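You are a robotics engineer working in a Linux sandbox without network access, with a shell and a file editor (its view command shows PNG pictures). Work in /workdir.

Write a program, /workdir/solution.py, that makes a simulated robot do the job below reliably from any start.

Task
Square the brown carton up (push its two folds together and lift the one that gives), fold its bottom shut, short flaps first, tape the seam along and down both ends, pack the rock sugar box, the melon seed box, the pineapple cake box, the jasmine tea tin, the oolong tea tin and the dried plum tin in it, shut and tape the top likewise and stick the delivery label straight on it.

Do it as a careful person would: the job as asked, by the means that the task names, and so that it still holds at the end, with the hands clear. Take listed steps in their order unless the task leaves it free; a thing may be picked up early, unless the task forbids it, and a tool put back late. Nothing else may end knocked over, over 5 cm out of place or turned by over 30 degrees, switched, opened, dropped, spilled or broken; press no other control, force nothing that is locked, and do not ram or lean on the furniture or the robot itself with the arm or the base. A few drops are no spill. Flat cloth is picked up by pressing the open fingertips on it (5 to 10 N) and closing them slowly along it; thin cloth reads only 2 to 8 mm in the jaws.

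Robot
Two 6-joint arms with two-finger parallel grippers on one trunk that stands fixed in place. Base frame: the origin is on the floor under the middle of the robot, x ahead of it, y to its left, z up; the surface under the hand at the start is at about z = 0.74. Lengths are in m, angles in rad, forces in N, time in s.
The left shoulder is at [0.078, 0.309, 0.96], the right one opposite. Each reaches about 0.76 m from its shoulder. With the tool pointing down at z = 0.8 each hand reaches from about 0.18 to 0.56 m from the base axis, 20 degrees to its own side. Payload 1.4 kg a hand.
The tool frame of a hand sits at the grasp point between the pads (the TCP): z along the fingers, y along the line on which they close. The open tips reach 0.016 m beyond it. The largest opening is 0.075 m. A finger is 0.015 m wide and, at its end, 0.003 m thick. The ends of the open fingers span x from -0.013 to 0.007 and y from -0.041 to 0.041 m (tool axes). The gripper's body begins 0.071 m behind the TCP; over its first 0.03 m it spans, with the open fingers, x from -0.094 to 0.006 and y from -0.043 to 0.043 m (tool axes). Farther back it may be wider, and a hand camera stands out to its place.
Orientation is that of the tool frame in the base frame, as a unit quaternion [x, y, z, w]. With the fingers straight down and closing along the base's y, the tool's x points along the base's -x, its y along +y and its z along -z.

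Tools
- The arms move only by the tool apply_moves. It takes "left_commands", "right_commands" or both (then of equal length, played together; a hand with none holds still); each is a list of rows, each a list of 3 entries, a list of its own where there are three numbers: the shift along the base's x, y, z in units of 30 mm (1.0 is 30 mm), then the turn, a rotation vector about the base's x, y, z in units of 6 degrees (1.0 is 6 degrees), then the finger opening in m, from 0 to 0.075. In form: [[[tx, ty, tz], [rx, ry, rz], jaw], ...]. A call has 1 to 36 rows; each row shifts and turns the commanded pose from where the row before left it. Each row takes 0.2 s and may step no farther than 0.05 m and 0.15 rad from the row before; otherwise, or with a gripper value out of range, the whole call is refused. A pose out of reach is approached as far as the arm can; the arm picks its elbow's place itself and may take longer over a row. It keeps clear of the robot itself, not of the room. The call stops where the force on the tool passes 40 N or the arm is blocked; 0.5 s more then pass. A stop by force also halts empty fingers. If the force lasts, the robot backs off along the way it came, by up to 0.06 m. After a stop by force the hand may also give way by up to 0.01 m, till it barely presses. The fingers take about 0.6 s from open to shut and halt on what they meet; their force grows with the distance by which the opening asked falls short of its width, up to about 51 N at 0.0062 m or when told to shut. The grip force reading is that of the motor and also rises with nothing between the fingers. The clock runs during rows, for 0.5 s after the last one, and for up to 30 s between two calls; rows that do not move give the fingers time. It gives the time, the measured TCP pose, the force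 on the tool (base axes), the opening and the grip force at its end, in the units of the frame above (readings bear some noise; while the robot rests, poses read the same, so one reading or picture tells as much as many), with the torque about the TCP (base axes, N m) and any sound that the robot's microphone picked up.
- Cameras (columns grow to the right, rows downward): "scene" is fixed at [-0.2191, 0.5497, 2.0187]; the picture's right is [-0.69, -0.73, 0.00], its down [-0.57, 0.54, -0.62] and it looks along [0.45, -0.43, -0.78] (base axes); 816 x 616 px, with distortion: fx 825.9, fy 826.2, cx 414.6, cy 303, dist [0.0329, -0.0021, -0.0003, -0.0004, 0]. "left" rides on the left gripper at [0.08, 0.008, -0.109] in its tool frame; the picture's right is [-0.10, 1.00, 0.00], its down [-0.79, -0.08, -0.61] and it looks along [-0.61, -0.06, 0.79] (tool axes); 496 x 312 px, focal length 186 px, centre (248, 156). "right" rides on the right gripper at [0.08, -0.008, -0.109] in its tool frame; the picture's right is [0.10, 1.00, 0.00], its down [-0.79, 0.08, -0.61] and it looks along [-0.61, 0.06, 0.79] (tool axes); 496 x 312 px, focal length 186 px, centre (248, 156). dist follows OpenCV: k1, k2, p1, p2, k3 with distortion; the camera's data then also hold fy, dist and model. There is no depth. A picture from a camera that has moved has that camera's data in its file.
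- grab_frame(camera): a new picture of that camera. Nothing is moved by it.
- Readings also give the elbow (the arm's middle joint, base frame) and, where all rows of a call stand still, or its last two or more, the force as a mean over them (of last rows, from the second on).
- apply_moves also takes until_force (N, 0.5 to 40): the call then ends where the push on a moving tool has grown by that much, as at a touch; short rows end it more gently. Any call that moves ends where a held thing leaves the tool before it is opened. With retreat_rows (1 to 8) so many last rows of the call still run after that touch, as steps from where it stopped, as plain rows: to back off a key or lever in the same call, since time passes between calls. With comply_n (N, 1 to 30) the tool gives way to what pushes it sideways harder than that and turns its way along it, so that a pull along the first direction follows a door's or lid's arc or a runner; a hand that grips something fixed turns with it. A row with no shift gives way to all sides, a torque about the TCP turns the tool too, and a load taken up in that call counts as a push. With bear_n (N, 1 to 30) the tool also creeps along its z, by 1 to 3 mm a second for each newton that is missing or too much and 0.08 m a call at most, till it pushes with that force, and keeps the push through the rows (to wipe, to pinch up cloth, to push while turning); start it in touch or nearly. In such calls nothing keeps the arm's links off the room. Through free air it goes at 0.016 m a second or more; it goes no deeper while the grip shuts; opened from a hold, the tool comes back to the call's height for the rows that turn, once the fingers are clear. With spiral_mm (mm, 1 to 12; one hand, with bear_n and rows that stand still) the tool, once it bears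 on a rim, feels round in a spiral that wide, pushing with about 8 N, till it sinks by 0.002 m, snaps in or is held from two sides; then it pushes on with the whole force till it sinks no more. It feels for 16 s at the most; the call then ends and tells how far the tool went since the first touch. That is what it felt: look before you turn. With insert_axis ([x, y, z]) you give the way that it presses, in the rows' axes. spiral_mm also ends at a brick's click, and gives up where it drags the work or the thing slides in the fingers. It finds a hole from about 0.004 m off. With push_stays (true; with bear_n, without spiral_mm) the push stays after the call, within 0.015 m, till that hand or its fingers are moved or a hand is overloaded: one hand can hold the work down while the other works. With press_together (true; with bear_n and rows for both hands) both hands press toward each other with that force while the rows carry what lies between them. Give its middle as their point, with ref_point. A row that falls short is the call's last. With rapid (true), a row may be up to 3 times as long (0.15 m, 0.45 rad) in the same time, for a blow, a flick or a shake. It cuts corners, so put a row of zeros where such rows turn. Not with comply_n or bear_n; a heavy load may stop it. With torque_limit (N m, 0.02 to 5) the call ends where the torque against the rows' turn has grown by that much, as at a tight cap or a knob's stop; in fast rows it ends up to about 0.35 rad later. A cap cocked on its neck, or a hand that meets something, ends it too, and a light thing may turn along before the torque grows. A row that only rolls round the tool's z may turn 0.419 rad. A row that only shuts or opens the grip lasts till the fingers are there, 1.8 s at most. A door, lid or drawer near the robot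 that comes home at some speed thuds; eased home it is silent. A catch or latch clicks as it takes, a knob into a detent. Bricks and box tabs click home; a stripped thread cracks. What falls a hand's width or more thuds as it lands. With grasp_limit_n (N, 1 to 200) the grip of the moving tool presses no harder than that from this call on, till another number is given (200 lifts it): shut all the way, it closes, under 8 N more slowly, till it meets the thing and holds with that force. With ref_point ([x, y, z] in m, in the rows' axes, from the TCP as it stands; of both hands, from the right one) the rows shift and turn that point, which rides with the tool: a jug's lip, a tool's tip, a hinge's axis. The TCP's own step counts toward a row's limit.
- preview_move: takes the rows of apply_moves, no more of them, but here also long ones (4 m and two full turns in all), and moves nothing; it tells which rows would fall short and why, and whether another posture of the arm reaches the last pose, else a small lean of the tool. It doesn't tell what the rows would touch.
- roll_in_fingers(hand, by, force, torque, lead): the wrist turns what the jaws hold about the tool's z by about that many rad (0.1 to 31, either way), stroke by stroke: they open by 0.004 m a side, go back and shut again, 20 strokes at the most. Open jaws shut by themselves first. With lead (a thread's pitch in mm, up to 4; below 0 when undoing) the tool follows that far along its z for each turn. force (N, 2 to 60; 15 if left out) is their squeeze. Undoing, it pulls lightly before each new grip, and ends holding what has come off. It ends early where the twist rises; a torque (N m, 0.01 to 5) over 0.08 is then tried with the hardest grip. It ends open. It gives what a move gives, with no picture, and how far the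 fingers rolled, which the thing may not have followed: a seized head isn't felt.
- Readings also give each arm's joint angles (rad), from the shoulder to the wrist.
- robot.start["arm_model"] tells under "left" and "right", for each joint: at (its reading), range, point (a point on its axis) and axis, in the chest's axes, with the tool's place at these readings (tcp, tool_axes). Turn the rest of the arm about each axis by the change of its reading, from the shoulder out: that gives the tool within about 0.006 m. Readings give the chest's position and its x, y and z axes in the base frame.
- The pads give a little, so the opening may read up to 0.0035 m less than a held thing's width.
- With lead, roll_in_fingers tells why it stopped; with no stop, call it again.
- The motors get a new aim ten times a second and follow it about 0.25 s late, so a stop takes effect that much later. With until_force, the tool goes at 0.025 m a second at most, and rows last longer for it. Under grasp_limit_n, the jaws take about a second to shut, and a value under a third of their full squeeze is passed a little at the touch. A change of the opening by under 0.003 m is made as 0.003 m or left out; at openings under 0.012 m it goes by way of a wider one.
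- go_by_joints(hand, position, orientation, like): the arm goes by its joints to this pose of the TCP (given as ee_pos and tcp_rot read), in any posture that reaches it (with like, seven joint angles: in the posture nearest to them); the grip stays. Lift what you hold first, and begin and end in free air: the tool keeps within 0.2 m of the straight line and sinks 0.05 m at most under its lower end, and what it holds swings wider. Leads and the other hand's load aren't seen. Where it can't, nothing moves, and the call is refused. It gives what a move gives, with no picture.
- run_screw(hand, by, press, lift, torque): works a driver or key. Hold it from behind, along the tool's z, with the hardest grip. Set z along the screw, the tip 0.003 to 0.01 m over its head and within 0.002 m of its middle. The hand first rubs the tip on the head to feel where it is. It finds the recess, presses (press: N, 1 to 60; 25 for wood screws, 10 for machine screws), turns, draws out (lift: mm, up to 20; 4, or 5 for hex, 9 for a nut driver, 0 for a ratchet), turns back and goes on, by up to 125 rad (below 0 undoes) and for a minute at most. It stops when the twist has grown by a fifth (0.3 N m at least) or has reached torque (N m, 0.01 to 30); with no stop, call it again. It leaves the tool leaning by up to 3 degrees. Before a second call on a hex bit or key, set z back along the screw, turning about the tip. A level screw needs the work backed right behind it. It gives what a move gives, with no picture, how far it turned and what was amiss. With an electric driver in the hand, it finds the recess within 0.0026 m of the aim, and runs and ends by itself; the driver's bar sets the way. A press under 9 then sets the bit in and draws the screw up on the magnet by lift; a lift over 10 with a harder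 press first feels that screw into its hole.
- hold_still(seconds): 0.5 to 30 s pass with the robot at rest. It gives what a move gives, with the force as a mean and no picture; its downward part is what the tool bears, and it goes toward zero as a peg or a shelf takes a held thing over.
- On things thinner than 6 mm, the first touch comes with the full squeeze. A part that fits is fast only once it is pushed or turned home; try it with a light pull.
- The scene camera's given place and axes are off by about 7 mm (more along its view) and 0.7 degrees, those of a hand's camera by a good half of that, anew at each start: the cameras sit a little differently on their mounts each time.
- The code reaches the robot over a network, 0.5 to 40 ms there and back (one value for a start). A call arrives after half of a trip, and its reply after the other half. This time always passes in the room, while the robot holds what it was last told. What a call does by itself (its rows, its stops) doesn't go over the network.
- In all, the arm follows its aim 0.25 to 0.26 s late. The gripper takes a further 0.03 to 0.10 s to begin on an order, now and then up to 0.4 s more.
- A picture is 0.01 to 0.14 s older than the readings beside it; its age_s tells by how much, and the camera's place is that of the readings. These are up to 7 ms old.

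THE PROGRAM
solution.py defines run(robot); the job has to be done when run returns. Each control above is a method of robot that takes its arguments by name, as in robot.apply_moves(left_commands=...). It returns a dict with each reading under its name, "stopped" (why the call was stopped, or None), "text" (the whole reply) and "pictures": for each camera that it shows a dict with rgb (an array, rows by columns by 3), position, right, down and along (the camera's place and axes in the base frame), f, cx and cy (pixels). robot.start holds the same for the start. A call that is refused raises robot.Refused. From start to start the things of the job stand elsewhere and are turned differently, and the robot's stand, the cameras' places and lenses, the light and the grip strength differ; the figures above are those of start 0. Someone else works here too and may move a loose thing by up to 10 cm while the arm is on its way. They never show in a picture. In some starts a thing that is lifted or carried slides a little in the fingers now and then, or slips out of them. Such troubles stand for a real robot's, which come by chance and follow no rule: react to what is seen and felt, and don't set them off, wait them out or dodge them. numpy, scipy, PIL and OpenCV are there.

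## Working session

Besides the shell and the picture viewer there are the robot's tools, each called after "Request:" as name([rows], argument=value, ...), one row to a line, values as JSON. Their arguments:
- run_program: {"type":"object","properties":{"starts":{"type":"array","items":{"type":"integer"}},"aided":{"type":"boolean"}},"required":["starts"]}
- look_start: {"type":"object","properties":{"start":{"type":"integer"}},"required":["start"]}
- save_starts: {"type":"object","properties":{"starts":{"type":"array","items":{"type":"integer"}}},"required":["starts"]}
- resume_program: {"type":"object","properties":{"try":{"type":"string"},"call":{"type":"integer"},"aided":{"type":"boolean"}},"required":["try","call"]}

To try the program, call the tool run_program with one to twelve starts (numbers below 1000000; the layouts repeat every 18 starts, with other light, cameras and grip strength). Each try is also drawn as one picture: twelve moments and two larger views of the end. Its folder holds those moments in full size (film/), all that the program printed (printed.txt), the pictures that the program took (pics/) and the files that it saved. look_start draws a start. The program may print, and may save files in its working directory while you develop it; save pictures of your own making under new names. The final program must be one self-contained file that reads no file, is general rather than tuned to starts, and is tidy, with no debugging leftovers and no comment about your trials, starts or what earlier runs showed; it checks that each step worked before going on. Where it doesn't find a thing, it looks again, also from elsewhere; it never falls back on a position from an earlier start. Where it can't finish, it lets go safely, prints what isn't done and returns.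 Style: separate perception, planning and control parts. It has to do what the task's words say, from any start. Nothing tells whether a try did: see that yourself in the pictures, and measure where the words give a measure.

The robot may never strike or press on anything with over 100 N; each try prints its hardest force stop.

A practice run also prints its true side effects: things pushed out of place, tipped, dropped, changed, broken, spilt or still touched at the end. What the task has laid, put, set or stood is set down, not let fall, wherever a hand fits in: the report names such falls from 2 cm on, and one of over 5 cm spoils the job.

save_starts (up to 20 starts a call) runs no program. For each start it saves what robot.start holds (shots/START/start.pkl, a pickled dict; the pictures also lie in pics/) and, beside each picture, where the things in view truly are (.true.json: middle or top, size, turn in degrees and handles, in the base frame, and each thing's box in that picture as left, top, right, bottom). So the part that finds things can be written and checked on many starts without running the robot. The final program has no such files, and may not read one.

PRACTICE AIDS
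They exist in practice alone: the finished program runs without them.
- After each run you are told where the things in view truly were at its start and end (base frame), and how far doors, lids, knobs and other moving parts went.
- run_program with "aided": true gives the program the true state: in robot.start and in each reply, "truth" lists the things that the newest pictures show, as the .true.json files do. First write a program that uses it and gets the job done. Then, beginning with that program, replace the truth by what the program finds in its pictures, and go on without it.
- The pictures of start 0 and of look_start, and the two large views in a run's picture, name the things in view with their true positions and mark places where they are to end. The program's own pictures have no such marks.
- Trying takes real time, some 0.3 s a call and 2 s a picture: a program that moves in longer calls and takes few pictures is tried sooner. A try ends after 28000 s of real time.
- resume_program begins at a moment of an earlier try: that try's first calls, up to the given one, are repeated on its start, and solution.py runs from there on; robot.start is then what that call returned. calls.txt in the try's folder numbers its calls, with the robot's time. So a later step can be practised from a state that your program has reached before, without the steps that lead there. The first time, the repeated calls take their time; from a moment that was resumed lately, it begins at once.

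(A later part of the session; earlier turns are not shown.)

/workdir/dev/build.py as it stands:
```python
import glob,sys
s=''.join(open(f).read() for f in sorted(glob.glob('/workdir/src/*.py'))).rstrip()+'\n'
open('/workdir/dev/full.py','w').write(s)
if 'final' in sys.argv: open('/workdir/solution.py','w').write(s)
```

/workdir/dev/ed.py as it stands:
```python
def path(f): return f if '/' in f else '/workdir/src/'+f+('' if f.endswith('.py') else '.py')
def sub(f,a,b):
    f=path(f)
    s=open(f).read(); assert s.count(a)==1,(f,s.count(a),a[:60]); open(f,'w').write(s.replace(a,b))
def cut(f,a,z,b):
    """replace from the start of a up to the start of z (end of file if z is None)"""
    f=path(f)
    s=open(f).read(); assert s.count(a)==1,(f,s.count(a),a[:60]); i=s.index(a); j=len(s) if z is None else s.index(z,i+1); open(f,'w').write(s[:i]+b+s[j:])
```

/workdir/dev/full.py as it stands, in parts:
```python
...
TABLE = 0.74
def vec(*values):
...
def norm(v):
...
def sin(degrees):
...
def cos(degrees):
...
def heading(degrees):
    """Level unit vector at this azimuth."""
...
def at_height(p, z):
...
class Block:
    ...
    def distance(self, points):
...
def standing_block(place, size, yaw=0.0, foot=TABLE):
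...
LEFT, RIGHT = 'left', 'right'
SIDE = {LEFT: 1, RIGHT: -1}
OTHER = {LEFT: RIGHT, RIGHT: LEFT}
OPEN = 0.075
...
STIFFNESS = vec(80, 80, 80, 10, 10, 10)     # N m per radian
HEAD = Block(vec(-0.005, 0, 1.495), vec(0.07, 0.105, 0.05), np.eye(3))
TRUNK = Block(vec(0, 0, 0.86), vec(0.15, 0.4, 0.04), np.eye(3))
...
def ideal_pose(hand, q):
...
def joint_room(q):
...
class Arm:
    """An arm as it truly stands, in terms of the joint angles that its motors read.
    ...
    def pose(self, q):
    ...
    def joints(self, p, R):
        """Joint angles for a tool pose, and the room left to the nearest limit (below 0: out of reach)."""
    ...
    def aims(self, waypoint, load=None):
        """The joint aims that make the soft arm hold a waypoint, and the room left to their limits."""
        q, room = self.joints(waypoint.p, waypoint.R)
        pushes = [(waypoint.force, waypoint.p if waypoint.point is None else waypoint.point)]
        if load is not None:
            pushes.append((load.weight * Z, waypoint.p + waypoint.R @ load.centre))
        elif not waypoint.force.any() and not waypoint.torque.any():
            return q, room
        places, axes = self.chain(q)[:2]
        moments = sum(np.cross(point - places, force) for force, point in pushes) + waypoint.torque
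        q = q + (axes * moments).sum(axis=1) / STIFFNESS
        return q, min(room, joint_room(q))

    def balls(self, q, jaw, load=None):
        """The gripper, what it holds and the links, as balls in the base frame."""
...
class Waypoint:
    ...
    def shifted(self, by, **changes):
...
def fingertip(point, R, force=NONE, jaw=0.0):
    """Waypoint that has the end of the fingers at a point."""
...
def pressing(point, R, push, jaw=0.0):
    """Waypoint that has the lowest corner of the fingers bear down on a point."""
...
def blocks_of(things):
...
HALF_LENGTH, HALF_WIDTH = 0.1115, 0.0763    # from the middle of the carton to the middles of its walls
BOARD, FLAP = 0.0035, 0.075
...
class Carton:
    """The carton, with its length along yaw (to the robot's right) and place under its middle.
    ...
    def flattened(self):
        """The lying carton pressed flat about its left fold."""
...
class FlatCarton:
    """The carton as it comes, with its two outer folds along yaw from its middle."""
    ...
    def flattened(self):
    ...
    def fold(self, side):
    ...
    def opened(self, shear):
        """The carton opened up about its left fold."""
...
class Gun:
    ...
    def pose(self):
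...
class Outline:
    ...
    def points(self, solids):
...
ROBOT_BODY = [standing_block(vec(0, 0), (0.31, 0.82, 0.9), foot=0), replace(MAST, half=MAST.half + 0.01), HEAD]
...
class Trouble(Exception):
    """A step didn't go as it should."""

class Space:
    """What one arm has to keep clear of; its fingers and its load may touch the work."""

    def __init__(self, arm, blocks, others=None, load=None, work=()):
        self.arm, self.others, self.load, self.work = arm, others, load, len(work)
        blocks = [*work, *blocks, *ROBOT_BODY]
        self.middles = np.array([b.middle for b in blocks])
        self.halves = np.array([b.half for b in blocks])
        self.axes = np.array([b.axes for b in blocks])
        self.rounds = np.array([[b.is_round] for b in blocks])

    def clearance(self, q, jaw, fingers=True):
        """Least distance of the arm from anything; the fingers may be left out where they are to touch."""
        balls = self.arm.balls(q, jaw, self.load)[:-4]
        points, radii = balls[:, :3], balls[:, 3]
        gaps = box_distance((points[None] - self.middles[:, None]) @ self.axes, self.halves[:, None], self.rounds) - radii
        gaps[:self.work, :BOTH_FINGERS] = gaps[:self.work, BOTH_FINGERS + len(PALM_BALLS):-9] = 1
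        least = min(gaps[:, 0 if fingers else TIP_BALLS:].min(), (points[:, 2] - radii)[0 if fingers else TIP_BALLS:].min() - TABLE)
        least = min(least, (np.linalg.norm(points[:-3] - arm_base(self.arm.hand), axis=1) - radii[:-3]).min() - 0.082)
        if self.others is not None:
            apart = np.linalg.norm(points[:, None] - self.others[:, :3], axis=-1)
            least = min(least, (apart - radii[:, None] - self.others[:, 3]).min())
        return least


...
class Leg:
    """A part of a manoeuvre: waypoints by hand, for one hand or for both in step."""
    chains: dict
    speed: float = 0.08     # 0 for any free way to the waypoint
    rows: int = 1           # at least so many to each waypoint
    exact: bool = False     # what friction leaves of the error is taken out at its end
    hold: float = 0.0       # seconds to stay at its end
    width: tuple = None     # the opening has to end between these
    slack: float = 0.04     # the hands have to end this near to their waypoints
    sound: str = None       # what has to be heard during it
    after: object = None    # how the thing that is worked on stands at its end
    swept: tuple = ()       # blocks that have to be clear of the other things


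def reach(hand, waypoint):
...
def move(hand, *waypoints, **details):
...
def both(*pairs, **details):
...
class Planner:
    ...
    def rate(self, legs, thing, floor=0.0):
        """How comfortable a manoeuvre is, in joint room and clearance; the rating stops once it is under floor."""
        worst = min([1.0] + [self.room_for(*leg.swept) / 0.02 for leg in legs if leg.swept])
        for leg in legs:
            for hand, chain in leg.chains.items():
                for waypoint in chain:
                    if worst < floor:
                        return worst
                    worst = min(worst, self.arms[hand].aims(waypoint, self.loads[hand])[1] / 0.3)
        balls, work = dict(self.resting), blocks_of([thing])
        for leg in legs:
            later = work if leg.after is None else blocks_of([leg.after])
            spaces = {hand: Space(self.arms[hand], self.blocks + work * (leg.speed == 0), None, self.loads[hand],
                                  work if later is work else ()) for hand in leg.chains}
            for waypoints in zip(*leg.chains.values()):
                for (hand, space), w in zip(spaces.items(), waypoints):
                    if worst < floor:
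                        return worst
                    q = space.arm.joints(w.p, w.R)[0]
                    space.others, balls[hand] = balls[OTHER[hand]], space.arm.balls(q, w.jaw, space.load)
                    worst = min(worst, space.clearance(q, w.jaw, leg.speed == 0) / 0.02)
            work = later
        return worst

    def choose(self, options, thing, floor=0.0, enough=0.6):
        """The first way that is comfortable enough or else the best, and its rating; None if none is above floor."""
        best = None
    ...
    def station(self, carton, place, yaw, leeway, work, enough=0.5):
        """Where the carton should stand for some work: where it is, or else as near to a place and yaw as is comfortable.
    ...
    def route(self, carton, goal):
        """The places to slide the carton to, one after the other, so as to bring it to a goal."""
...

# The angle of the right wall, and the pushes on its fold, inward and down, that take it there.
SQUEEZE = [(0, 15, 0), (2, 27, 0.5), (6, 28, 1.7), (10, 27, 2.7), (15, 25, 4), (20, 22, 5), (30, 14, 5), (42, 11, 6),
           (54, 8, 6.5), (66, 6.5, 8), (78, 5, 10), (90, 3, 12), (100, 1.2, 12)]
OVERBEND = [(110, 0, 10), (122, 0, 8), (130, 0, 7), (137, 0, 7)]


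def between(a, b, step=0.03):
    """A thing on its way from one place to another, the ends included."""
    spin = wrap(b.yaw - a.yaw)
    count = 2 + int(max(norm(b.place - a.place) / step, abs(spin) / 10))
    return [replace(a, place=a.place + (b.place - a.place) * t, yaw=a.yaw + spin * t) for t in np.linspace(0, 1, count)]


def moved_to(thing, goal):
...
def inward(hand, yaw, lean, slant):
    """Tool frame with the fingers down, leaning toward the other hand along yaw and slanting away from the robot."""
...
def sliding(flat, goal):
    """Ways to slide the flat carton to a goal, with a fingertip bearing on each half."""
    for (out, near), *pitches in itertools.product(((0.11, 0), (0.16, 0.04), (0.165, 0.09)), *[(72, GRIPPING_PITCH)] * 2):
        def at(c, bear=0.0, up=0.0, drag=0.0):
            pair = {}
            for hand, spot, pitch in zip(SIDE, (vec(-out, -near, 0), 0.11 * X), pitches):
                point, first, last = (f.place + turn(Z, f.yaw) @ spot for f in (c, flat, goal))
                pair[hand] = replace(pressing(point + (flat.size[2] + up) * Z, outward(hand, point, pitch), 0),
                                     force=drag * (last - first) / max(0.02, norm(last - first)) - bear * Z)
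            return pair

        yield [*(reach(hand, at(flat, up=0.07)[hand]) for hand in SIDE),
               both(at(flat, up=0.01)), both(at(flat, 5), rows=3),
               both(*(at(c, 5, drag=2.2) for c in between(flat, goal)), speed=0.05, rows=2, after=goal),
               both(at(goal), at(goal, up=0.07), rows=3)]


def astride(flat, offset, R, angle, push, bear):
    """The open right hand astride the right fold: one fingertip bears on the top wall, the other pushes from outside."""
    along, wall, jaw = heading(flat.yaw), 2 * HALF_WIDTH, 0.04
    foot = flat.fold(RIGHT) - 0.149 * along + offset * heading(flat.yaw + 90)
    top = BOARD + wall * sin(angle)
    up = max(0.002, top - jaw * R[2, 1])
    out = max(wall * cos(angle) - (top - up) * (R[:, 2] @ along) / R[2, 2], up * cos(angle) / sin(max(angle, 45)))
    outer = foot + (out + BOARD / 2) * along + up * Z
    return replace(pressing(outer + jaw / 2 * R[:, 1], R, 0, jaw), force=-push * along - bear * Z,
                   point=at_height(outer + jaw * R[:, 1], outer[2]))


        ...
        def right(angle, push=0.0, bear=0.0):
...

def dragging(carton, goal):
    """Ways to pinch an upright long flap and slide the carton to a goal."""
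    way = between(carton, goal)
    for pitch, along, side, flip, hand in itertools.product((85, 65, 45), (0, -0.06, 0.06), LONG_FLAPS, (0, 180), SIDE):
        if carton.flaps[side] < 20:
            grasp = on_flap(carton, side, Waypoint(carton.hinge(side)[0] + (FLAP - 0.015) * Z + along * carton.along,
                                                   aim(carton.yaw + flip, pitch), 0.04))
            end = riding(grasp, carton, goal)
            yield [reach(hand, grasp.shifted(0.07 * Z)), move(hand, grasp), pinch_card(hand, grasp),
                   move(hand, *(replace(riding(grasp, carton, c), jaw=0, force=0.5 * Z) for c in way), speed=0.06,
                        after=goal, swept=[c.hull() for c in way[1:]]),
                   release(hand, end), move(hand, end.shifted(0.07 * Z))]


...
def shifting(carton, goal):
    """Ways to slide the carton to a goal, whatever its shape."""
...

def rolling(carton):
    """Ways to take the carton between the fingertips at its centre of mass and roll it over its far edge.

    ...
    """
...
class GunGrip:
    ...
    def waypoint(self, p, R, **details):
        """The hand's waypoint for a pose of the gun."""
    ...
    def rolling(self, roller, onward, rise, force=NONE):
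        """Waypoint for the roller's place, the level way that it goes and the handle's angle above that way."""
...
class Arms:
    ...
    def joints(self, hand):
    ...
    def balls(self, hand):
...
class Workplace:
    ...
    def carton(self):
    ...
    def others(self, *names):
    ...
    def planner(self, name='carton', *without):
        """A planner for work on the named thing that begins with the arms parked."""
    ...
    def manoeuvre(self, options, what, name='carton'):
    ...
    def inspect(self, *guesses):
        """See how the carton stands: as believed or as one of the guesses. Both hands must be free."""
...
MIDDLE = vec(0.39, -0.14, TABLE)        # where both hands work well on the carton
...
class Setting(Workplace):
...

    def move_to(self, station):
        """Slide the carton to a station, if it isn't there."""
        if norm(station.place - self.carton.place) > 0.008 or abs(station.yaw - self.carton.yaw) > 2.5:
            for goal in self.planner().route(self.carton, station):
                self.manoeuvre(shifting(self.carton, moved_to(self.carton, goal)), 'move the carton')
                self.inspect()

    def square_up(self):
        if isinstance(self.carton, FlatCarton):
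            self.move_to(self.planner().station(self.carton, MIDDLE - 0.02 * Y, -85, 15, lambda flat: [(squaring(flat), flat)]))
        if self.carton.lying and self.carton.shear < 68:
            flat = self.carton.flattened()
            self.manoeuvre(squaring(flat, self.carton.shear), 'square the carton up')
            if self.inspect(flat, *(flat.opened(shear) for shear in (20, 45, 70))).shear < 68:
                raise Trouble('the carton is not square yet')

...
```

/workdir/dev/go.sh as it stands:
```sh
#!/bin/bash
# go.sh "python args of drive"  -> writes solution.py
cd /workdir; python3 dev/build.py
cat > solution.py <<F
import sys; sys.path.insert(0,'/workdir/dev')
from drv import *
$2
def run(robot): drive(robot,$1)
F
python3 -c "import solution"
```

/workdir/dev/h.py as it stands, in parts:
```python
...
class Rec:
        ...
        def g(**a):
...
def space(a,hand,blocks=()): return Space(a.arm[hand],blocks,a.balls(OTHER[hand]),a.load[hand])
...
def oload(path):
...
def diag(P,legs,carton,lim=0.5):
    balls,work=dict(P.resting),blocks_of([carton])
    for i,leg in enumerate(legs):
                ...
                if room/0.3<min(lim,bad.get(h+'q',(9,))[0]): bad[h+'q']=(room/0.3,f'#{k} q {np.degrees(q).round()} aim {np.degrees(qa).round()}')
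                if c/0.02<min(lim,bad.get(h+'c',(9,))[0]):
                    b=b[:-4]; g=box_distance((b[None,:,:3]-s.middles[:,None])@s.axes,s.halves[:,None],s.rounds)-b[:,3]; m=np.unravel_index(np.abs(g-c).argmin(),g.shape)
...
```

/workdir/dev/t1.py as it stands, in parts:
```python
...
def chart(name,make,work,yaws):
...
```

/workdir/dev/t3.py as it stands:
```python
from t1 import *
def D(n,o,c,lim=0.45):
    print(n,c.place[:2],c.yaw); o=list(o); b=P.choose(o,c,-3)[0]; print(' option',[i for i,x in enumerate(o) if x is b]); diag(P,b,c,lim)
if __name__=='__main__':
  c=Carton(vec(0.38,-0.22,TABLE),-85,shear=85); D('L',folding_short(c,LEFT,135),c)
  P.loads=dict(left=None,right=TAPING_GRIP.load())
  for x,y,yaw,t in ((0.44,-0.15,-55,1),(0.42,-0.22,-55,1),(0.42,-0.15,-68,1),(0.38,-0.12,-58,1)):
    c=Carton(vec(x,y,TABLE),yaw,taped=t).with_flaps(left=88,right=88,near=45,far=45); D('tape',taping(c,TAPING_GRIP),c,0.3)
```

```bash
cd /workdir && python3 - <<'E'
import sys; sys.path.insert(0,'dev')
from ed import *
sub('b_arm','''        """The joint aims that make the soft arm hold a waypoint, and the room left to their limits."""''','''        """The joint aims that make the soft arm hold a waypoint, and the room left to their limits and to a stall."""''')
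sub('b_arm','''        q = q + (axes * moments).sum(axis=1) / STIFFNESS
        return q, min(room, joint_room(q))''','''        give = (axes * moments).sum(axis=1) / STIFFNESS
        lead = norm(give @ np.cross(axes, waypoint.p - places))
        return q + give, min(room, joint_room(q + give), 7.5 * (STALL - lead))''')
sub('b_arm','''HEAD = Block''','''STALL = 0.15                                # an arm that trails its command this far is stopped as blocked
HEAD = Block''')
cut('f1_carton','# The angle of the right wall','def between','''# The angle of the right wall, and the pushes on its fold, inward and down, that take it there.
SQUEEZE = [(0, 15, 0), (2, 27, 0.5), (5, 28, 1.5), (10, 27, 2.7), (15, 25, 4), (20, 22, 5), (30, 14, 5), (42, 11, 6),
           (54, 8, 6.5), (66, 6.5, 8), (78, 5, 9), (90, 3, 12), (100, 1.2, 12)]
OVERBEND = [(110, 0, 10), (122, 0, 8), (130, 0, 7), (137, 0, 7)]
CAUGHT = 30                                 # from this angle on the open fingers can catch the right fold


''')
cut('f1_carton','def astride','def dragging','''def astride(foot, along, R, angle, push=0.0, bear=0.0, jaw=0.045):
    """The open hand astride the right fold: one fingertip bears on the top wall, the other pushes from outside."""
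    wall = 2 * HALF_WIDTH
    top = BOARD + wall * sin(angle)
    up = top - jaw * R[2, 1]
    out = max(wall * cos(angle) - (top - up) * (R[:, 2] @ along) / R[2, 2], up * cos(angle) / sin(angle))
    outer = foot + (out + BOARD / 2) * along + up * Z
    return replace(pressing(outer + jaw / 2 * R[:, 1], R, 0, jaw), force=-push * along - bear * Z,
                   point=at_height(outer + jaw * R[:, 1], outer[2]))


def squaring(carton):
    """Ways to push the two folds together, lift the right one and bend the creases well past square.

    The left fingertip is planted beside the left fold. The shut right hand starts the right fold on its way;
    then it catches it between its open fingers, to bear it over. The carton may stand open at the start.
    """
    flat, shear = carton.flattened(), carton.shear
    along, ahead = heading(flat.yaw), heading(flat.yaw + 90)
    swept = (standing_block(flat.place - 0.02 * along, (0.41, flat.size[1], 0.16), flat.yaw),
             standing_block(flat.fold(LEFT) - 0.055 * along, (0.11, flat.size[1], 0.11), flat.yaw, TABLE + 0.05))
    for offset, slant in itertools.product((0, -0.03, 0.03), (20, 32)):
        foot = flat.fold(RIGHT) - 0.149 * along + offset * ahead

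        def stopping(angle, push=0.0):
            R = inward(LEFT, flat.yaw, np.interp(angle, [30, 90], [32, 42]), slant - 10)
            return replace(pressing(flat.fold(LEFT) - 0.008 * along + offset * ahead, R, 0),
                           force=0.85 * push * along - (3 + push / 3) * (push > 0) * Z)

        def lifting(angle, push=0.0, bear=0.0):
            R = inward(RIGHT, flat.yaw, -np.interp(angle, [20, 90], [0, 15]), slant + angle / 18)
            tip = foot + (0.15 * cos(angle) + np.interp(angle, [20, 90], [0.003, 0.008])) * along
            return fingertip(tip + (0.15 * sin(angle) + np.interp(angle, [0, 10], [0.007, -0.004])) * Z, R,
                             -push * along - bear * Z)

        def bending(angle, *forces, **opening):
            return astride(foot, along, inward(RIGHT, flat.yaw, 22, slant - 5), angle, *forces, **opening)

        def squeezing(right, first, last, after):
            stages = [(first, 3, 2 * (first > 0))] + [stage for stage in SQUEEZE if first <= stage[0] <= last]
            return both(*({LEFT: stopping(*stage[:2]), RIGHT: right(*stage)} for stage in stages), rows=4, after=after)

        rests = 42 if shear < CAUGHT else shear
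        catching = bending(rests, jaw=OPEN).shifted(0.004 * along)
        beside = {LEFT: stopping(shear).shifted(0.008 * Z), RIGHT: catching.shifted(0.03 * Z + 0.012 * along)}
        starting = []
        if shear < CAUGHT:
            starting = [squeezing(lifting, shear, 78, flat.opened(78)),
                        both(*({LEFT: stopping(angle, 3), RIGHT: lifting(angle).shifted(gap * along)}
                               for angle, gap in ((60, 0), (42, 0.005), (42, 0.03))), rows=3, after=flat.opened(rests)),
                        move(RIGHT, beside[RIGHT].shifted(0.02 * Z + 0.04 * along, jaw=0), beside[RIGHT].shifted(0.02 * Z))]
            beside[RIGHT] = lifting(shear).shifted((0.012 + shear / 4000) * along)
        yield [*(reach(hand, beside[hand].shifted(0.07 * Z)) for hand in SIDE), both(beside, exact=True, swept=swept),
               *starting, move(RIGHT, catching), squeezing(bending, rests, 100, flat.opened(100)),
               move(LEFT, *(stopping(100).shifted(up * Z - out * along) for up, out in ((0.004, 0), (0.05, 0.035), (0.19, 0.06)))),
               move(RIGHT, *(bending(*stage) for stage in OVERBEND), rows=4, hold=12, after=flat.opened(135)),
               move(RIGHT, bending(125, 0, 4), bending(110, 0, 3), bending(100, 0, 2), bending(93),
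                    bending(93).shifted(0.06 * Z + 0.03 * along), rows=3, after=flat.opened(90))]


''')
cut('i_setup','    def square_up','    def roll','''    def square_up(self):
        if self.carton.lying and self.carton.shear < 68:
            self.move_to(self.planner().station(self.carton, MIDDLE - 0.02 * Y, -90, 20, lambda c: [(squaring(c), c)], 0.35))
            self.manoeuvre(squaring(self.carton), 'square the carton up')
            if self.inspect(*self.shapes).shear < 68:
                raise Trouble('the carton is not square yet')

''')
E
python3 dev/build.py; cd dev; export OMP_NUM_THREADS=1; python3 - <<'E'
from t3 import *
chart('squaring',FlatCarton,lambda c:(squaring(c),c),(-110,-100,-90,-80))
for x,y,yaw in((.40,-.2,-90),(.38,-.33,-90)):
    c=FlatCarton(vec(x,y,TABLE),yaw); D('sq',squaring(c),c,0.9)
E
```

```text
squaring
0.54 ........... | .....0..... | ........... | ...........
0.50 ........... | ....1220... | ...00...... | ...........
0.46 .....1442.. | ...03541... | ..1331..... | .000.......
0.42 .....4873.. | ...15762... | ..3553..... | 02320......
0.38 ....16862.. | ...27862... | ..37740.... | 04552......
0.34 ....22231.. | ...37851... | ..47850.... | 04643......
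0.30 ........... | ...0000.... | ..4885..... | ...........
yaws (-110, -100, -90, -80) y 0.04..-0.36 17
sq [ 0.4 -0.2] -90
 option [2]
 leg 3 rightq 0.02 #3 q [-18.  21. 134.   4.  84. -17.] aim [-12.  23. 137.  17.  56. -10.]
 leg 3 leftc 0.87 #11 table/self ball 0
 leg 7 leftc 0.83 #5 table/self ball 0
sq [ 0.38 -0.33] -90
 option [4]
 leg 3 rightq -1.28 #3 q [-34.  36. 108.  18.  79. -33.] aim [-27.  39. 113.  41.  54. -26.]
 leg 3 leftc 0.87 #11 table/self ball 0
 leg 7 leftc 0.83 #5 table/self ball 0
```

```bash
cd /workdir/dev; export OMP_NUM_THREADS=1; python3 - <<'E'
from h import *
for s,(x,y,yaw) in {19:(.386,-.117,-95),20:(.394,-.258,-79),21:(.40,-.245,-83),23:(.402,-.224,-87),24:(.398,-.187,-81),26:(.386,-.287,-84),27:(.382,-.209,-86),25:(.39,-.24,-55),0:(.4,-.224,-88)}.items():
    c=FlatCarton(vec(x,y,TABLE)+0.075*heading(yaw),yaw); A=Arm(RIGHT); out=[]
    for slant in (20,32,45):
      for lean in (0,10):
        R=inward(RIGHT,yaw,lean,slant); wp=fingertip(c.fold(RIGHT)+0.007*Z,R,-20*heading(yaw)); q=A.joints(wp.p,R)[0]; qa=A.aims(wp)[0]
        out.append(round(norm(ideal_pose(RIGHT,qa)[0]-ideal_pose(RIGHT,q)[0]),3))
    print(s,out)
E
```

```text
19 [0.093, 0.099, 0.095, 0.104, 0.097, 0.108]
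20 [0.147, 0.143, 0.153, 0.148, 0.154, 0.147]
21 [0.141, 0.14, 0.147, 0.145, 0.15, 0.145]
23 [0.132, 0.133, 0.139, 0.139, 0.142, 0.141]
24 [0.132, 0.133, 0.138, 0.139, 0.142, 0.141]
26 [0.147, 0.144, 0.154, 0.149, 0.155, 0.148]
27 [0.131, 0.133, 0.138, 0.139, 0.142, 0.141]
25 [0.157, 0.146, 0.161, 0.149, 0.158, 0.145]
0 [0.131, 0.133, 0.138, 0.138, 0.141, 0.141]
```

```bash
cd /workdir && python3 - <<'E'
import sys; sys.path.insert(0,'dev')
from ed import *
sub('b_arm','''        """The joint aims that make the soft arm hold a waypoint, and the room left to their limits and to a stall."""''','''        """The joint aims that make the soft arm hold a waypoint, and the room left to their limits."""''')
sub('b_arm','''        give = (axes * moments).sum(axis=1) / STIFFNESS
        lead = norm(give @ np.cross(axes, waypoint.p - places))
        return q + give, min(room, joint_room(q + give), 7.5 * (STALL - lead))''','''        q = q + (axes * moments).sum(axis=1) / STIFFNESS
        return q, min(room, joint_room(q))

    def lead(self, waypoint):
        """How far the command has to lie beyond a waypoint for its force."""
        return norm(self.pose(self.aims(waypoint)[0])[0] - waypoint.p)''')
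sub('f0_plan','''    swept: tuple = ()       # blocks that have to be clear of the other things
''','''    swept: tuple = ()       # blocks that have to be clear of the other things
    comfort: float = 1.0    # it is rated no higher than this
''')
sub('f0_plan','''worst = min([1.0] + [self.room_for''','''worst = min([leg.comfort for leg in legs] + [self.room_for''')
sub('f1_carton','''(0, 15, 0), (2, 27, 0.5), (5, 28, 1.5), (10, 27, 2.7), (15, 25, 4), (20, 22, 5), (30, 14, 5)''','''(0, 15, 0), (2, 25, 0.5), (5, 27, 1.5), (10, 26, 2.7), (15, 24, 4), (20, 21, 5), (30, 14, 5)''')
sub('f1_carton','''            starting = [squeezing(lifting, shear, 78, flat.opened(78)),''','''            starting = [replace(squeezing(lifting, shear, 78, flat.opened(78)),
                                comfort=(STALL - Arm(RIGHT).lead(lifting(0, GIVES))) / 0.05),''')
sub('f1_carton','''CAUGHT = 30 ''','''GIVES = 20                                  # the push at which the flat carton opens
CAUGHT = 30 ''')
sub('i_setup','-90, 20, lambda c: [(squaring(c), c)], 0.35))','-96, 20, lambda c: [(squaring(c), c)], 0.4))')
E
python3 dev/build.py; cd dev; export OMP_NUM_THREADS=1; python3 - <<'E'
from t3 import *
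chart('squaring',FlatCarton,lambda c:(squaring(c),c),(-115,-105,-97,-88))
chart('rolling',lambda p,y:Carton(p,y,True,shear=90),lambda c:(rolling(c),c),(-110,-100,-90,-80))
for x,y,yaw in((.38,-.33,-105),(.38,-.1,-105)):
    c=FlatCarton(vec(x,y,TABLE),yaw); D('sq',squaring(c),c,0.7)
E
for s in 19 20 21 22 23 24 25 26 27; do python3 dry.py 080_start$s/0 square_up stand_up; done
```

```text
squaring
0.54 ........... | ........... | 1356888752. | 35677664310
0.50 ........... | ..2578752.. | 13688888643 | 56888875430
0.46 ........... | .0258888873 | 15788888752 | 67888886431
0.42 ....24442.. | .0378888874 | 25788888753 | 68888886432
0.38 ...0432..0. | .0378888874 | 25888888753 | 68888886431
0.34 .........01 | .0488887864 | 25888888642 | 58888886421
0.30 ........... | ..........0 | 00000000131 | 44444444310
yaws (-115, -105, -97, -88) y 0.04..-0.36 27
rolling
0.54 ........... | 77653...... | 9999983.... | 1221.......
0.50 2430....... | 99999971... | 999999950.. | 999973.....
0.46 9997872.... | 999999995.. | 999999973.. | 99999740...
0.42 964014361.. | 9878999981. | 9999999730. | 78999851...
0.38 .........4. | 5401136674. | 8888999630. | 03333342...
0.34 .........1. | ........330 | 000..02200. | ...........
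0.30 ........... | ........... | ........... | ...........
yaws (-110, -100, -90, -80) y 0.04..-0.36 20
sq [ 0.38 -0.33] -105
 option [0]
sq [ 0.38 -0.1 ] -105
 option [0]
080_start19/0 move carton@.38,-.23,-113=1.0; square carton up@.39,-.19,-96=.5; roll carton@.40,-.12,-96=.7 | n 3 cpu 2
080_start20/0 move carton@.44,-.32,-70=.7; square carton up@.38,-.31,-96=.4; roll carton@.38,-.24,-96=.9 | n 3 cpu 4
080_start21/0 move carton@.41,-.32,-82=.8; square carton up@.41,-.33,-96=.5; roll carton@.41,-.26,-96=.8 | n 3 cpu 4
080_start22/0 move carton@.50,-.36,-68=.8; square carton up@.39,-.36,-101=.4; roll carton@.40,-.29,-101=.6 | n 3 cpu 6
080_start23/0 move carton@.43,-.30,-97=.7; square carton up@.39,-.28,-96=.4; roll carton@.40,-.21,-96=.8 | n 3 cpu 3
080_start24/0 move carton@.47,-.28,-71=1.0; square carton up@.41,-.25,-96=.4; roll carton@.41,-.18,-96=.8 | n 3 cpu 3
080_start25/0 move carton@.44,-.31,-53=.6; square carton up@.39,-.31,-96=.5; roll carton@.40,-.24,-96=.6 | n 3 cpu 6
080_start26/0 move carton@.48,-.34,-75=.8; square carton up@.33,-.36,-101=.3; roll carton@.34,-.29,-101=.5 | n 3 cpu 11
080_start27/0 move carton@.43,-.28,-92=.9; square carton up@.38,-.28,-96=.6; roll carton@.38,-.21,-96=1.0 | n 3 cpu 3
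```

```bash
cd /workdir; dev/go.sh "['square_up','stand_up'],'080_start{s}/0',verbose=2"
```

```text
(no output)
```

Request:
resume_program(try="080_start20", call=33, aided=true)

```text
start 20: the program ran to its end; ended at 181 s after 31 calls; force stops 0; side effects: none; picture: runs/083_start20/film.png
truly, at the start (base frame, m): brown carton middle [0.414, -0.255, 0.742], turned -70.0 degrees; rock sugar box middle [0.398, 0.015, 0.758], turned 84.0 degrees; brown carton inside top [0.372, -0.271, 0.818], turned -70.0 degrees; melon seed box middle [0.569, -0.056, 0.759], turned -124.0 degrees; pineapple cake box middle [0.7, -0.083, 0.755], turned -158.0 degrees; jasmine tea tin middle [0.486, 0.099, 0.76], turned -179.0 degrees; oolong tea tin middle [0.661, 0.047, 0.76], turned 134.0 degrees; dried plum tin middle [0.457, -0.059, 0.757], turned 82.0 degrees; delivery label middle [0.649, -0.212, 0.815], turned -95.0 degrees; brown carton left bottom flap middle [0.322, -0.252, 0.748], turned to 0.0 degrees (shut 90.0, open 0.0); brown carton front bottom flap middle [0.331, -0.286, 0.742], turned to 0.0 degrees (shut 90.0, open 0.0); brown carton left wall middle [0.402, -0.223, 0.748], turned to 2.0 degrees (shut 90.0, open 0.0); brown carton left top flap middle [0.482, -0.193, 0.748], turned to 0.0 degrees (shut 90.0, open 0.0); brown carton back bottom flap middle [0.383, -0.427, 0.751], turned to 0.0 degrees (shut 90.0, open 0.0); brown carton front top flap middle [0.497, -0.225, 0.742], turned to 0.0 degrees (shut 90.0, open 0.0); brown carton back wall middle [0.466, -0.396, 0.751], turned to 178.0 degrees (shut 90.0, open 0.0)
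truly, at the end (base frame, m): brown carton middle [0.397, -0.262, 0.742], turned -83.0 degrees; rock sugar box middle [0.398, 0.015, 0.758], turned 84.0 degrees; brown carton inside top [0.352, -0.267, 0.818], turned -83.0 degrees; melon seed box middle [0.569, -0.056, 0.759], turned -124.0 degrees; pineapple cake box middle [0.7, -0.083, 0.755], turned -158.0 degrees; jasmine tea tin middle [0.486, 0.099, 0.76], turned -179.0 degrees; oolong tea tin middle [0.661, 0.047, 0.76], turned 134.0 degrees; dried plum tin middle [0.457, -0.059, 0.757], turned 82.0 degrees; delivery label middle [0.649, -0.212, 0.815], turned -95.0 degrees; brown carton back bottom flap middle [0.326, -0.412, 0.798], turned to 0.0 degrees (shut 90.0, open 0.0); brown carton right bottom flap middle [0.335, -0.452, 0.768], turned to -0.0 degrees (shut 90.0, open 0.0); brown carton back wall middle [0.414, -0.401, 0.798], turned to 159.5 degrees (shut 90.0, open 0.0)
truly, parts that move: brown carton left bottom flap turns from 90 (shut) to 0 (open) degrees: 0 at the start, 0 to 0 on the way, 0 at the end; brown carton front bottom flap turns from 90 (shut) to 0 (open) degrees: 0 at the start, 0 to 0.1 on the way, 0.1 at the end; brown carton left wall turns from 90 (shut) to 0 (open) degrees: 2 at the start, 2 to 72.2 on the way, 20.5 at the end; brown carton left top flap turns from 90 (shut) to 0 (open) degrees: 0 at the start, 0 to 0 on the way, 0 at the end; brown carton back bottom flap turns from 90 (shut) to 0 (open) degrees: 0 at the start, 0 to 0 on the way, 0 at the end; brown carton front top flap turns from 90 (shut) to 0 (open) degrees: 0 at the start, 0 to 0.1 on the way, 0.1 at the end; brown carton back wall turns from 90 (shut) to 0 (open) degrees: 178 at the start, 107.9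 to 178 on the way, 159.5 at the end; brown carton back top flap turns from 90 (shut) to 0 (open) degrees: 0 at the start, 0 to 0 on the way, 0 at the end
   2 [ 414 -255  742] y-70 t0 sh2 B 0 -1 0 0 T 0 -1 0 0 l e[4 1 7] F[ 0 -2  0] r e[1 0 1] F[ 0  0 -1]
   3 [ 414 -255  742] y-70 t0 sh2 B 0 -1 0 0 T 0 -1 0 0 l e[-4  9 -1] F[ 0 -1 -5] r e[-4  2  1] F[ 1  0 -8]
   4 [ 395 -251  742] y-83 t0 sh2 B 0 -1 0 0 T 0 -1 0 0 l e[-2  2  0] F[ 0  0 -6] r e[10 -2  2] F[-3  0 -4]
   5 [ 395 -251  742] y-83 t0 sh2 B 0 -1 0 0 T 0 -1 0 0 l e[ -1   3 -10] F[0 0 1] r e[-2  3 -4] F[0 0 0]
   saw [ 389 -249  740] y-83 sh0  | true [ 395 -251  742] y-83 t0 sh2 B 0 -1 0 0 T 0 -0 0 0
   2 [ 395 -251  742] y-83 t0 sh2 B 0 -1 0 0 T 0 -0 0 0 l e[ 1 -1  1] F[-1  0  0] r e[-1  0 -1] F[-1  0  0]
   3 [ 395 -251  742] y-83 t0 sh72 B 0 -1 0 0 T 0 -0 0 0 l e[-1  1  3] F[ 0 -4 -6] r e[-6 -3 -1] F[  0   6 -11]
   4 [ 395 -251  742] y-83 t0 sh22 B 0 -1 0 0 T 0 -0 0 0 l e[-2  1  2] F[ 1 -4 -4] r e[-1  2  0] F[ 1 -1  0]
   5 [ 395 -251  742] y-83 t0 sh22 B 0 -1 0 0 T 0 -0 0 0 r e[ 0  0 -2] F[ 0  1 -1]
   6 [ 395 -251  742] y-83 t0 sh22 B 0 -1 0 0 T 0 -0 0 0 r e[ 0 -1  2] F[0 0 0]
   7 [ 395 -251  742] y-83 t0 sh20 B 0 -1 0 0 T 0 -0 0 0 l e[-1 -7  3] F[ 0  2 -2] r e[-13  -9 -27] F[0 1 0]
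   8 [ 395 -251  742] y-83 t0 sh20 B 0 -1 0 0 T 0 -0 0 0 l e[-1  1 -4] F[0 0 0]
   9 [ 395 -251  742] y-83 t0 sh20 B 0 -1 0 0 T 0 -0 0 0 r e[ -9  -8 -13] F[0 0 0]
   10 [ 395 -251  742] y-83 t0 sh20 B 0 -1 0 0 T 0 -0 0 0 r e[ 0  1 -1] F[ 2 -1  1]
   saw [ 391 -259  742] y-83 sh21 -0 0 1 0 | true [ 397 -262  742] y-83 t0 sh20 B 0 -1 0 0 T 0 -0 0 0
TROUBLE in square_up the carton is not square yet | square_up:2543 call 64 recovered at []
```

```bash
cd /workdir && python3 - <<'E'
import sys; sys.path.insert(0,'dev')
from ed import *
cut('f1_carton','        rests = 42 if','''               move(LEFT, *(stopping(100)''','''        caught = max(CAUGHT, shear - 8)
        catching = bending(caught).shifted(0.008 * along)
        beside = {LEFT: stopping(shear).shifted(0.008 * Z), RIGHT: catching.shifted(0.05 * Z)}
        starting = []
        if shear < CAUGHT:
            starting = [replace(squeezing(lifting, shear, 78, flat.opened(78)), hold=1,
                                comfort=(STALL - Arm(RIGHT).lead(lifting(0, GIVES))) / 0.05),
                        both(*({LEFT: stopping(angle, 3), RIGHT: lifting(angle).shifted(gap * along)}
                               for angle, gap in ((60, 0), (42, 0.005), (30, 0.025))), rows=2, after=flat.opened(30)),
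                        move(RIGHT, lifting(30).shifted(0.025 * along + 0.06 * Z), beside[RIGHT].shifted(0.02 * Z))]
            beside[RIGHT] = lifting(shear).shifted((0.012 + shear / 4000) * along)
        yield [*(reach(hand, beside[hand].shifted(0.07 * Z)) for hand in SIDE), both(beside, exact=True, swept=swept),
               *starting, move(RIGHT, catching, after=flat.opened(caught)), squeezing(bending, caught, 100, flat.opened(100)),
''')
sub('f1_carton','CAUGHT = 30 ','CAUGHT = 20 ')
sub('f1_carton','''def astride(foot, along, R, angle, push=0.0, bear=0.0, jaw=0.045):''','''def astride(foot, along, R, angle, push=0.0, bear=0.0):''')
sub('f1_carton','''    wall = 2 * HALF_WIDTH
''','''    wall, jaw = 2 * HALF_WIDTH, 0.065
''')
sub('f1_carton','''        def bending(angle, *forces, **opening):
            return astride(foot, along, inward(RIGHT, flat.yaw, 22, slant - 5), angle, *forces, **opening)''','''        def bending(angle, *forces):
            return astride(foot, along, inward(RIGHT, flat.yaw, 22, slant - 5), angle, *forces)''')
sub('f1_carton','(20, 21, 5), (30, 14, 5)','(20, 19, 5), (30, 14, 5)')
sub('f1_carton','''((0.11, 0), (0.16, 0.04), (0.165, 0.09))''','''((0.15, 0), (0.11, 0), (0.165, 0.09))''')
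sub('f1_carton','''(vec(-out, -near, 0), 0.11 * X)''','''(vec(-out, -near, 0), (out - near / 2) * X)''')
sub('f1_carton','drag=2.2','drag=3.2')
cut('i_setup','    def move_to','    def square_up','''    def move_to(self, station):
        """Slide the carton to a station, if it isn't there; once more where it ends too far off."""
        for near, straight in ((0.008, 2.5), (0.02, 6)):
            if norm(station.place - self.carton.place) > near or abs(station.yaw - self.carton.yaw) > straight:
                for goal in self.planner().route(self.carton, station):
                    self.manoeuvre(shifting(self.carton, moved_to(self.carton, goal)), 'move the carton')
                    self.inspect()

''')
E
dev/go.sh "['square_up','stand_up'],'080_start{s}/0',verbose=2"
```

```text
(no output)
```

Request:
resume_program(try="080_start20", call=33, aided=true)

```text
start 20: the program ran to its end; ended at 125 s after 16 calls; force stops 0; side effects: tea carton is still touched; tea carton back is still touched; picture: runs/084_start20/film.png
truly, at the start (base frame, m): brown carton middle [0.414, -0.255, 0.742], turned -70.0 degrees; rock sugar box middle [0.398, 0.015, 0.758], turned 84.0 degrees; brown carton inside top [0.372, -0.271, 0.818], turned -70.0 degrees; melon seed box middle [0.569, -0.056, 0.759], turned -124.0 degrees; pineapple cake box middle [0.7, -0.083, 0.755], turned -158.0 degrees; jasmine tea tin middle [0.486, 0.099, 0.76], turned -179.0 degrees; oolong tea tin middle [0.661, 0.047, 0.76], turned 134.0 degrees; dried plum tin middle [0.457, -0.059, 0.757], turned 82.0 degrees; delivery label middle [0.649, -0.212, 0.815], turned -95.0 degrees; brown carton left bottom flap middle [0.322, -0.252, 0.748], turned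 to 0.0 degrees (shut 90.0, open 0.0); brown carton front bottom flap middle [0.331, -0.286, 0.742], turned to 0.0 degrees (shut 90.0, open 0.0); brown carton left wall middle [0.402, -0.223, 0.748], turned to 2.0 degrees (shut 90.0, open 0.0); brown carton left top flap middle [0.482, -0.193, 0.748], turned to 0.0 degrees (shut 90.0, open 0.0); brown carton back bottom flap middle [0.383, -0.427, 0.751], turned to 0.0 degrees (shut 90.0, open 0.0); brown carton front top flap middle [0.497, -0.225, 0.742], turned to 0.0 degrees (shut 90.0, open 0.0); brown carton back wall middle [0.466, -0.396, 0.751], turned to 178.0 degrees (shut 90.0, open 0.0)
truly, at the end (base frame, m): rock sugar box middle [0.398, 0.015, 0.758], turned 84.0 degrees; brown carton inside top [0.355, -0.23, 0.818], turned -96.0 degrees; melon seed box middle [0.569, -0.056, 0.759], turned -124.0 degrees; pineapple cake box middle [0.7, -0.083, 0.755], turned -158.0 degrees; jasmine tea tin middle [0.486, 0.099, 0.76], turned -179.0 degrees; oolong tea tin middle [0.661, 0.047, 0.76], turned 134.0 degrees; delivery label middle [0.649, -0.212, 0.815], turned -95.0 degrees; brown carton left bottom flap middle [0.318, -0.191, 0.749], turned to 0.0 degrees (shut 90.0, open 0.0); brown carton right bottom flap middle [0.295, -0.41, 0.745], turned to -0.0 degrees (shut 90.0, open 0.0); brown carton left wall middle [0.403, -0.2, 0.749], turned to 2.7 degrees (shut 90.0, open 0.0); brown carton back wall middle [0.383, -0.384, 0.753], turned to 177.3 degrees (shut 90.0, open 0.0); brown carton back bottom flap middle [0.295, -0.375, 0.753], turned to 0.0 degrees (shut 90.0, open 0.0); brown carton front bottom flap middle [0.311, -0.226, 0.742], turned to 0.1 degrees (shut 90.0, open 0.0); brown carton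 left top flap middle [0.487, -0.209, 0.749], turned to 0.0 degrees (shut 90.0, open 0.0); brown carton back top flap middle [0.472, -0.393, 0.753], turned to 0.0 degrees (shut 90.0, open 0.0); brown carton front top flap middle [0.487, -0.244, 0.742], turned to 0.1 degrees (shut 90.0, open 0.0)
truly, parts that move: brown carton left bottom flap turns from 90 (shut) to 0 (open) degrees: 0 at the start, 0 to 0 on the way, 0 at the end; brown carton front bottom flap turns from 90 (shut) to 0 (open) degrees: 0 at the start, 0 to 0.1 on the way, 0.1 at the end; brown carton left wall turns from 90 (shut) to 0 (open) degrees: 2 at the start, 2 to 2.7 on the way, 2.7 at the end; brown carton left top flap turns from 90 (shut) to 0 (open) degrees: 0 at the start, 0 to 0 on the way, 0 at the end; brown carton back bottom flap turns from 90 (shut) to 0 (open) degrees: 0 at the start, 0 to 0 on the way, 0 at the end; brown carton front top flap turns from 90 (shut) to 0 (open) degrees: 0 at the start, 0 to 0.1 on the way, 0.1 at the end; brown carton back wall turns from 90 (shut) to 0 (open) degrees: 178 at the start, 177.3 to 178 on the way, 177.3 at the end; brown carton back top flap turns from 90 (shut) to 0 (open) degrees: 0 at the start, 0 to 0 on the way, 0 at the end
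   2 [ 414 -255  742] y-70 t0 sh2 B 0 -1 0 0 T 0 -1 0 0 l e[2 0 6] F[1 0 0] r e[1 0 1] F[ 0  0 -1]
   3 [ 414 -255  742] y-70 t0 sh2 B 0 -1 0 0 T 0 -1 0 0 l e[-4  9 -2] F[ 1 -2 -5] r e[-4  2  1] F[ 0  0 -8]
   4 [ 396 -244  742] y-95 t0 sh2 B 0 -1 0 0 T 0 -1 0 0 l e[12 12 -3] F[ 0  1 -5] r e[4 1 2] F[-3  0 -7]
   5 [ 395 -245  742] y-95 t0 sh2 B 0 -1 0 0 T 0 -1 0 0 l e[-1  3 -9] F[ 0 -1  1] r e[-2  3 -5] F[ 0 -1  1]
   saw [ 390 -241  740] y-94 sh0  | true [ 395 -245  742] y-95 t0 sh2 B 0 -1 0 0 T 0 -0 0 0
   2 [ 395 -245  742] y-95 t0 sh2 B 0 -1 0 0 T 0 -0 0 0 l e[1 0 0] F[-1  0  0] r e[0 0 1] F[ 0  1 -1]
   at leg 3 of 11 [ 395 -245  742] y-95 t0 sh3 B 0 -1 0 0 T 0 -0 0 0 [-4. -5.  6.] [ -18.  -99. -138.] 0.0 0.0
TROUBLE in square_up right hand out of reach, approached as far as the arm can: row 15 (row 15: the arm would meet the robot's body | perform:2360 < manoeuvre:2383 < square_up:2542 call 49 recovered at []
```

```bash
cd /workdir/dev; export OMP_NUM_THREADS=1; python3 - <<'E'
from h import *
w=oload('084_start20/trouble'); c=w.carton; a=w.arms; print(c)
o=list(squaring(c)); legs,r=w.planner().choose(o,c); print(r,[i for i,x in enumerate(o) if x is legs])
h=RIGHT
for k in range(7):
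    x=legs[3].chains[h][k]; q=a.arm[h].aims(x)[0]; b=Arm(h).balls(q,0)[:-4]; g=ROBOT_BODY[0].distance(b[:,:3])-b[:,3]
    print(k,np.degrees(q).round(),ideal_pose(h,q)[0],g.min().round(3),g.argmin(),b[g.argmin()])
E
```

```text
FlatCarton(place=array([ 0.385, -0.316,  0.74 ]), yaw=np.float64(-93.61208572686029))
0.38596108405208995 [2]
0 [-39.  28. 125.  12.  74. -30.] [ 0.335 -0.492  0.759] 0.079 32 [ 0.222 -0.483  0.835  0.02 ]
1 [-37.  30. 127.  22.  64. -27.] [ 0.309 -0.415  0.756] 0.034 32 [ 0.203 -0.433  0.84   0.02 ]
2 [-35.  30. 129.  32.  55. -25.] [ 0.284 -0.357  0.772] 0.012 32 [ 0.187 -0.395  0.858  0.02 ]
3 [-34.  29. 129.  34.  53. -24.] [ 0.278 -0.345  0.78 ] 0.008 32 [ 0.183 -0.387  0.867  0.02 ]
4 [-34.  28. 130.  35.  54. -24.] [ 0.278 -0.348  0.784] 0.008 32 [ 0.183 -0.388  0.871  0.02 ]
5 [-34.  25. 129.  35.  56. -24.] [ 0.281 -0.356  0.791] 0.01 32 [ 0.185 -0.393  0.879  0.02 ]
6 [-35.  23. 128.  33.  60. -25.] [ 0.291 -0.38   0.795] 0.016 32 [ 0.191 -0.407  0.882  0.02 ]
```

```bash
cd /workdir && python3 - <<'E'
import sys; sys.path.insert(0,'dev')
from ed import *
sub('e_travel','''        if self.others is not None:
            apart = np.linalg.norm(points[:, None] - self.others[:, :3], axis=-1)
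            least = min(least, (apart - radii[:, None] - self.others[:, 3]).min())
        return least
''','''        return least if self.others is None else min(least, apart(balls, self.others))
''')
sub('e_travel','''class Space:''','''def apart(balls, others):
    return (np.linalg.norm(balls[:, None, :3] - others[:, :3], axis=-1) - balls[:, 3:] - others[:, 3]).min()


def allowed(balls, others):
    """How far a commanded posture is from being refused for coming near the robot's trunk or its other arm."""
    balls = balls[:-4]
    return min((ROBOT_BODY[0].distance(balls[:, :3]) - balls[:, 3]).min() - 0.014, apart(balls, others) - 0.005)


class Space:''')
sub('f0_plan','''        balls, work = dict(self.resting), blocks_of([thing])''','''        balls, commanded, work = dict(self.resting), dict(self.resting), blocks_of([thing])''')
sub('f0_plan','''                    worst = min(worst, space.clearance(q, w.jaw, leg.speed == 0) / 0.02)
''','''                    worst = min(worst, space.clearance(q, w.jaw, leg.speed == 0) / 0.02)
                    commanded[hand] = balls[hand]
                    if norm(w.force) > 4:
                        commanded[hand] = space.arm.balls(space.arm.aims(w, space.load)[0], w.jaw)
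                        worst = min(worst, allowed(commanded[hand], commanded[OTHER[hand]]) / 0.012)
''')
sub('/workdir/dev/h.py',"                if c/0.02<min(","                if norm(w.force)>4:\n                    cm[h]=s.arm.balls(qa,w.jaw); al=allowed(cm[h],cm[OTHER[h]])/0.012\n                    if al<min(lim,bad.get(h+'a',(9,))[0]): bad[h+'a']=(al,f'#{k} allowed; apart {apart(cm[h][:-4],cm[OTHER[h]]):.3f}')\n                else: cm[h]=b\n                if c/0.02<min(")
sub('/workdir/dev/h.py',"    balls,work=dict(P.resting),blocks_of([carton])","    balls,cm,work=dict(P.resting),dict(P.resting),blocks_of([carton])")
E
python3 dev/build.py; cd dev; export OMP_NUM_THREADS=1; for s in 19 20 21 22 23 24 25 26 27; do python3 dry.py 080_start$s/0 square_up stand_up; done; python3 dry.py 064_start0/survey
```

```text
080_start19/0 move carton@.38,-.23,-113=1.0; square carton up@.39,-.19,-101=.5; move carton@.40,-.12,-101=1.0; roll carton@.39,-.13,-88=1.0 | n 4 cpu 5
080_start20/0 move carton@.44,-.32,-70=1.0; square carton up@.36,-.34,-101=.5; move carton@.37,-.27,-101=.6; roll carton@.39,-.21,-88=.6 | n 4 cpu 13
080_start21/0 move carton@.41,-.32,-82=1.0; square carton up@.41,-.33,-96=.5; roll carton@.41,-.26,-96=.8 | n 3 cpu 5
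080_start22/0 move carton@.50,-.36,-68=1.0; square carton up@.39,-.36,-101=.4; roll carton@.40,-.29,-101=.6 | n 3 cpu 7
080_start23/0 move carton@.43,-.30,-97=1.0; square carton up@.38,-.31,-96=.5; roll carton@.38,-.24,-96=.6 | n 3 cpu 7
080_start24/0 move carton@.47,-.28,-71=1.0; square carton up@.41,-.25,-96=.4; roll carton@.41,-.18,-96=.8 | n 3 cpu 3
080_start25/0 move carton@.44,-.31,-53=1.0; square carton up@.39,-.31,-96=.5; roll carton@.40,-.24,-96=.6 | n 3 cpu 7
080_start26/0 move carton@.48,-.34,-75=.8; square carton up@.39,-.36,-96=.3; roll carton@.40,-.29,-96=.4 | n 3 cpu 12
080_start27/0 move carton@.43,-.28,-92=.9; square carton up@.38,-.28,-96=.6; roll carton@.38,-.21,-96=.5 | n 3 cpu 4
064_start0/survey move carton@.41,-.24,-86=1.0; square carton up@.38,-.22,-96=.4; roll carton@.38,-.15,-96=.6; fold right flap@.38,-.15,-96=1.0; fold left flap@.38,-.15,-96=.9; move carton@.38,-.15,-96=.5; fold far flap@.42,-.12,-36=.4; move carton@.42,-.12,-36=.6; fold near flap@.42,-.13,-36=.3; move carton@.42,-.13,-36=.0; TROUBLE no way to move the carton in tape manoeuvre < move_to | n 11 cpu 382
```

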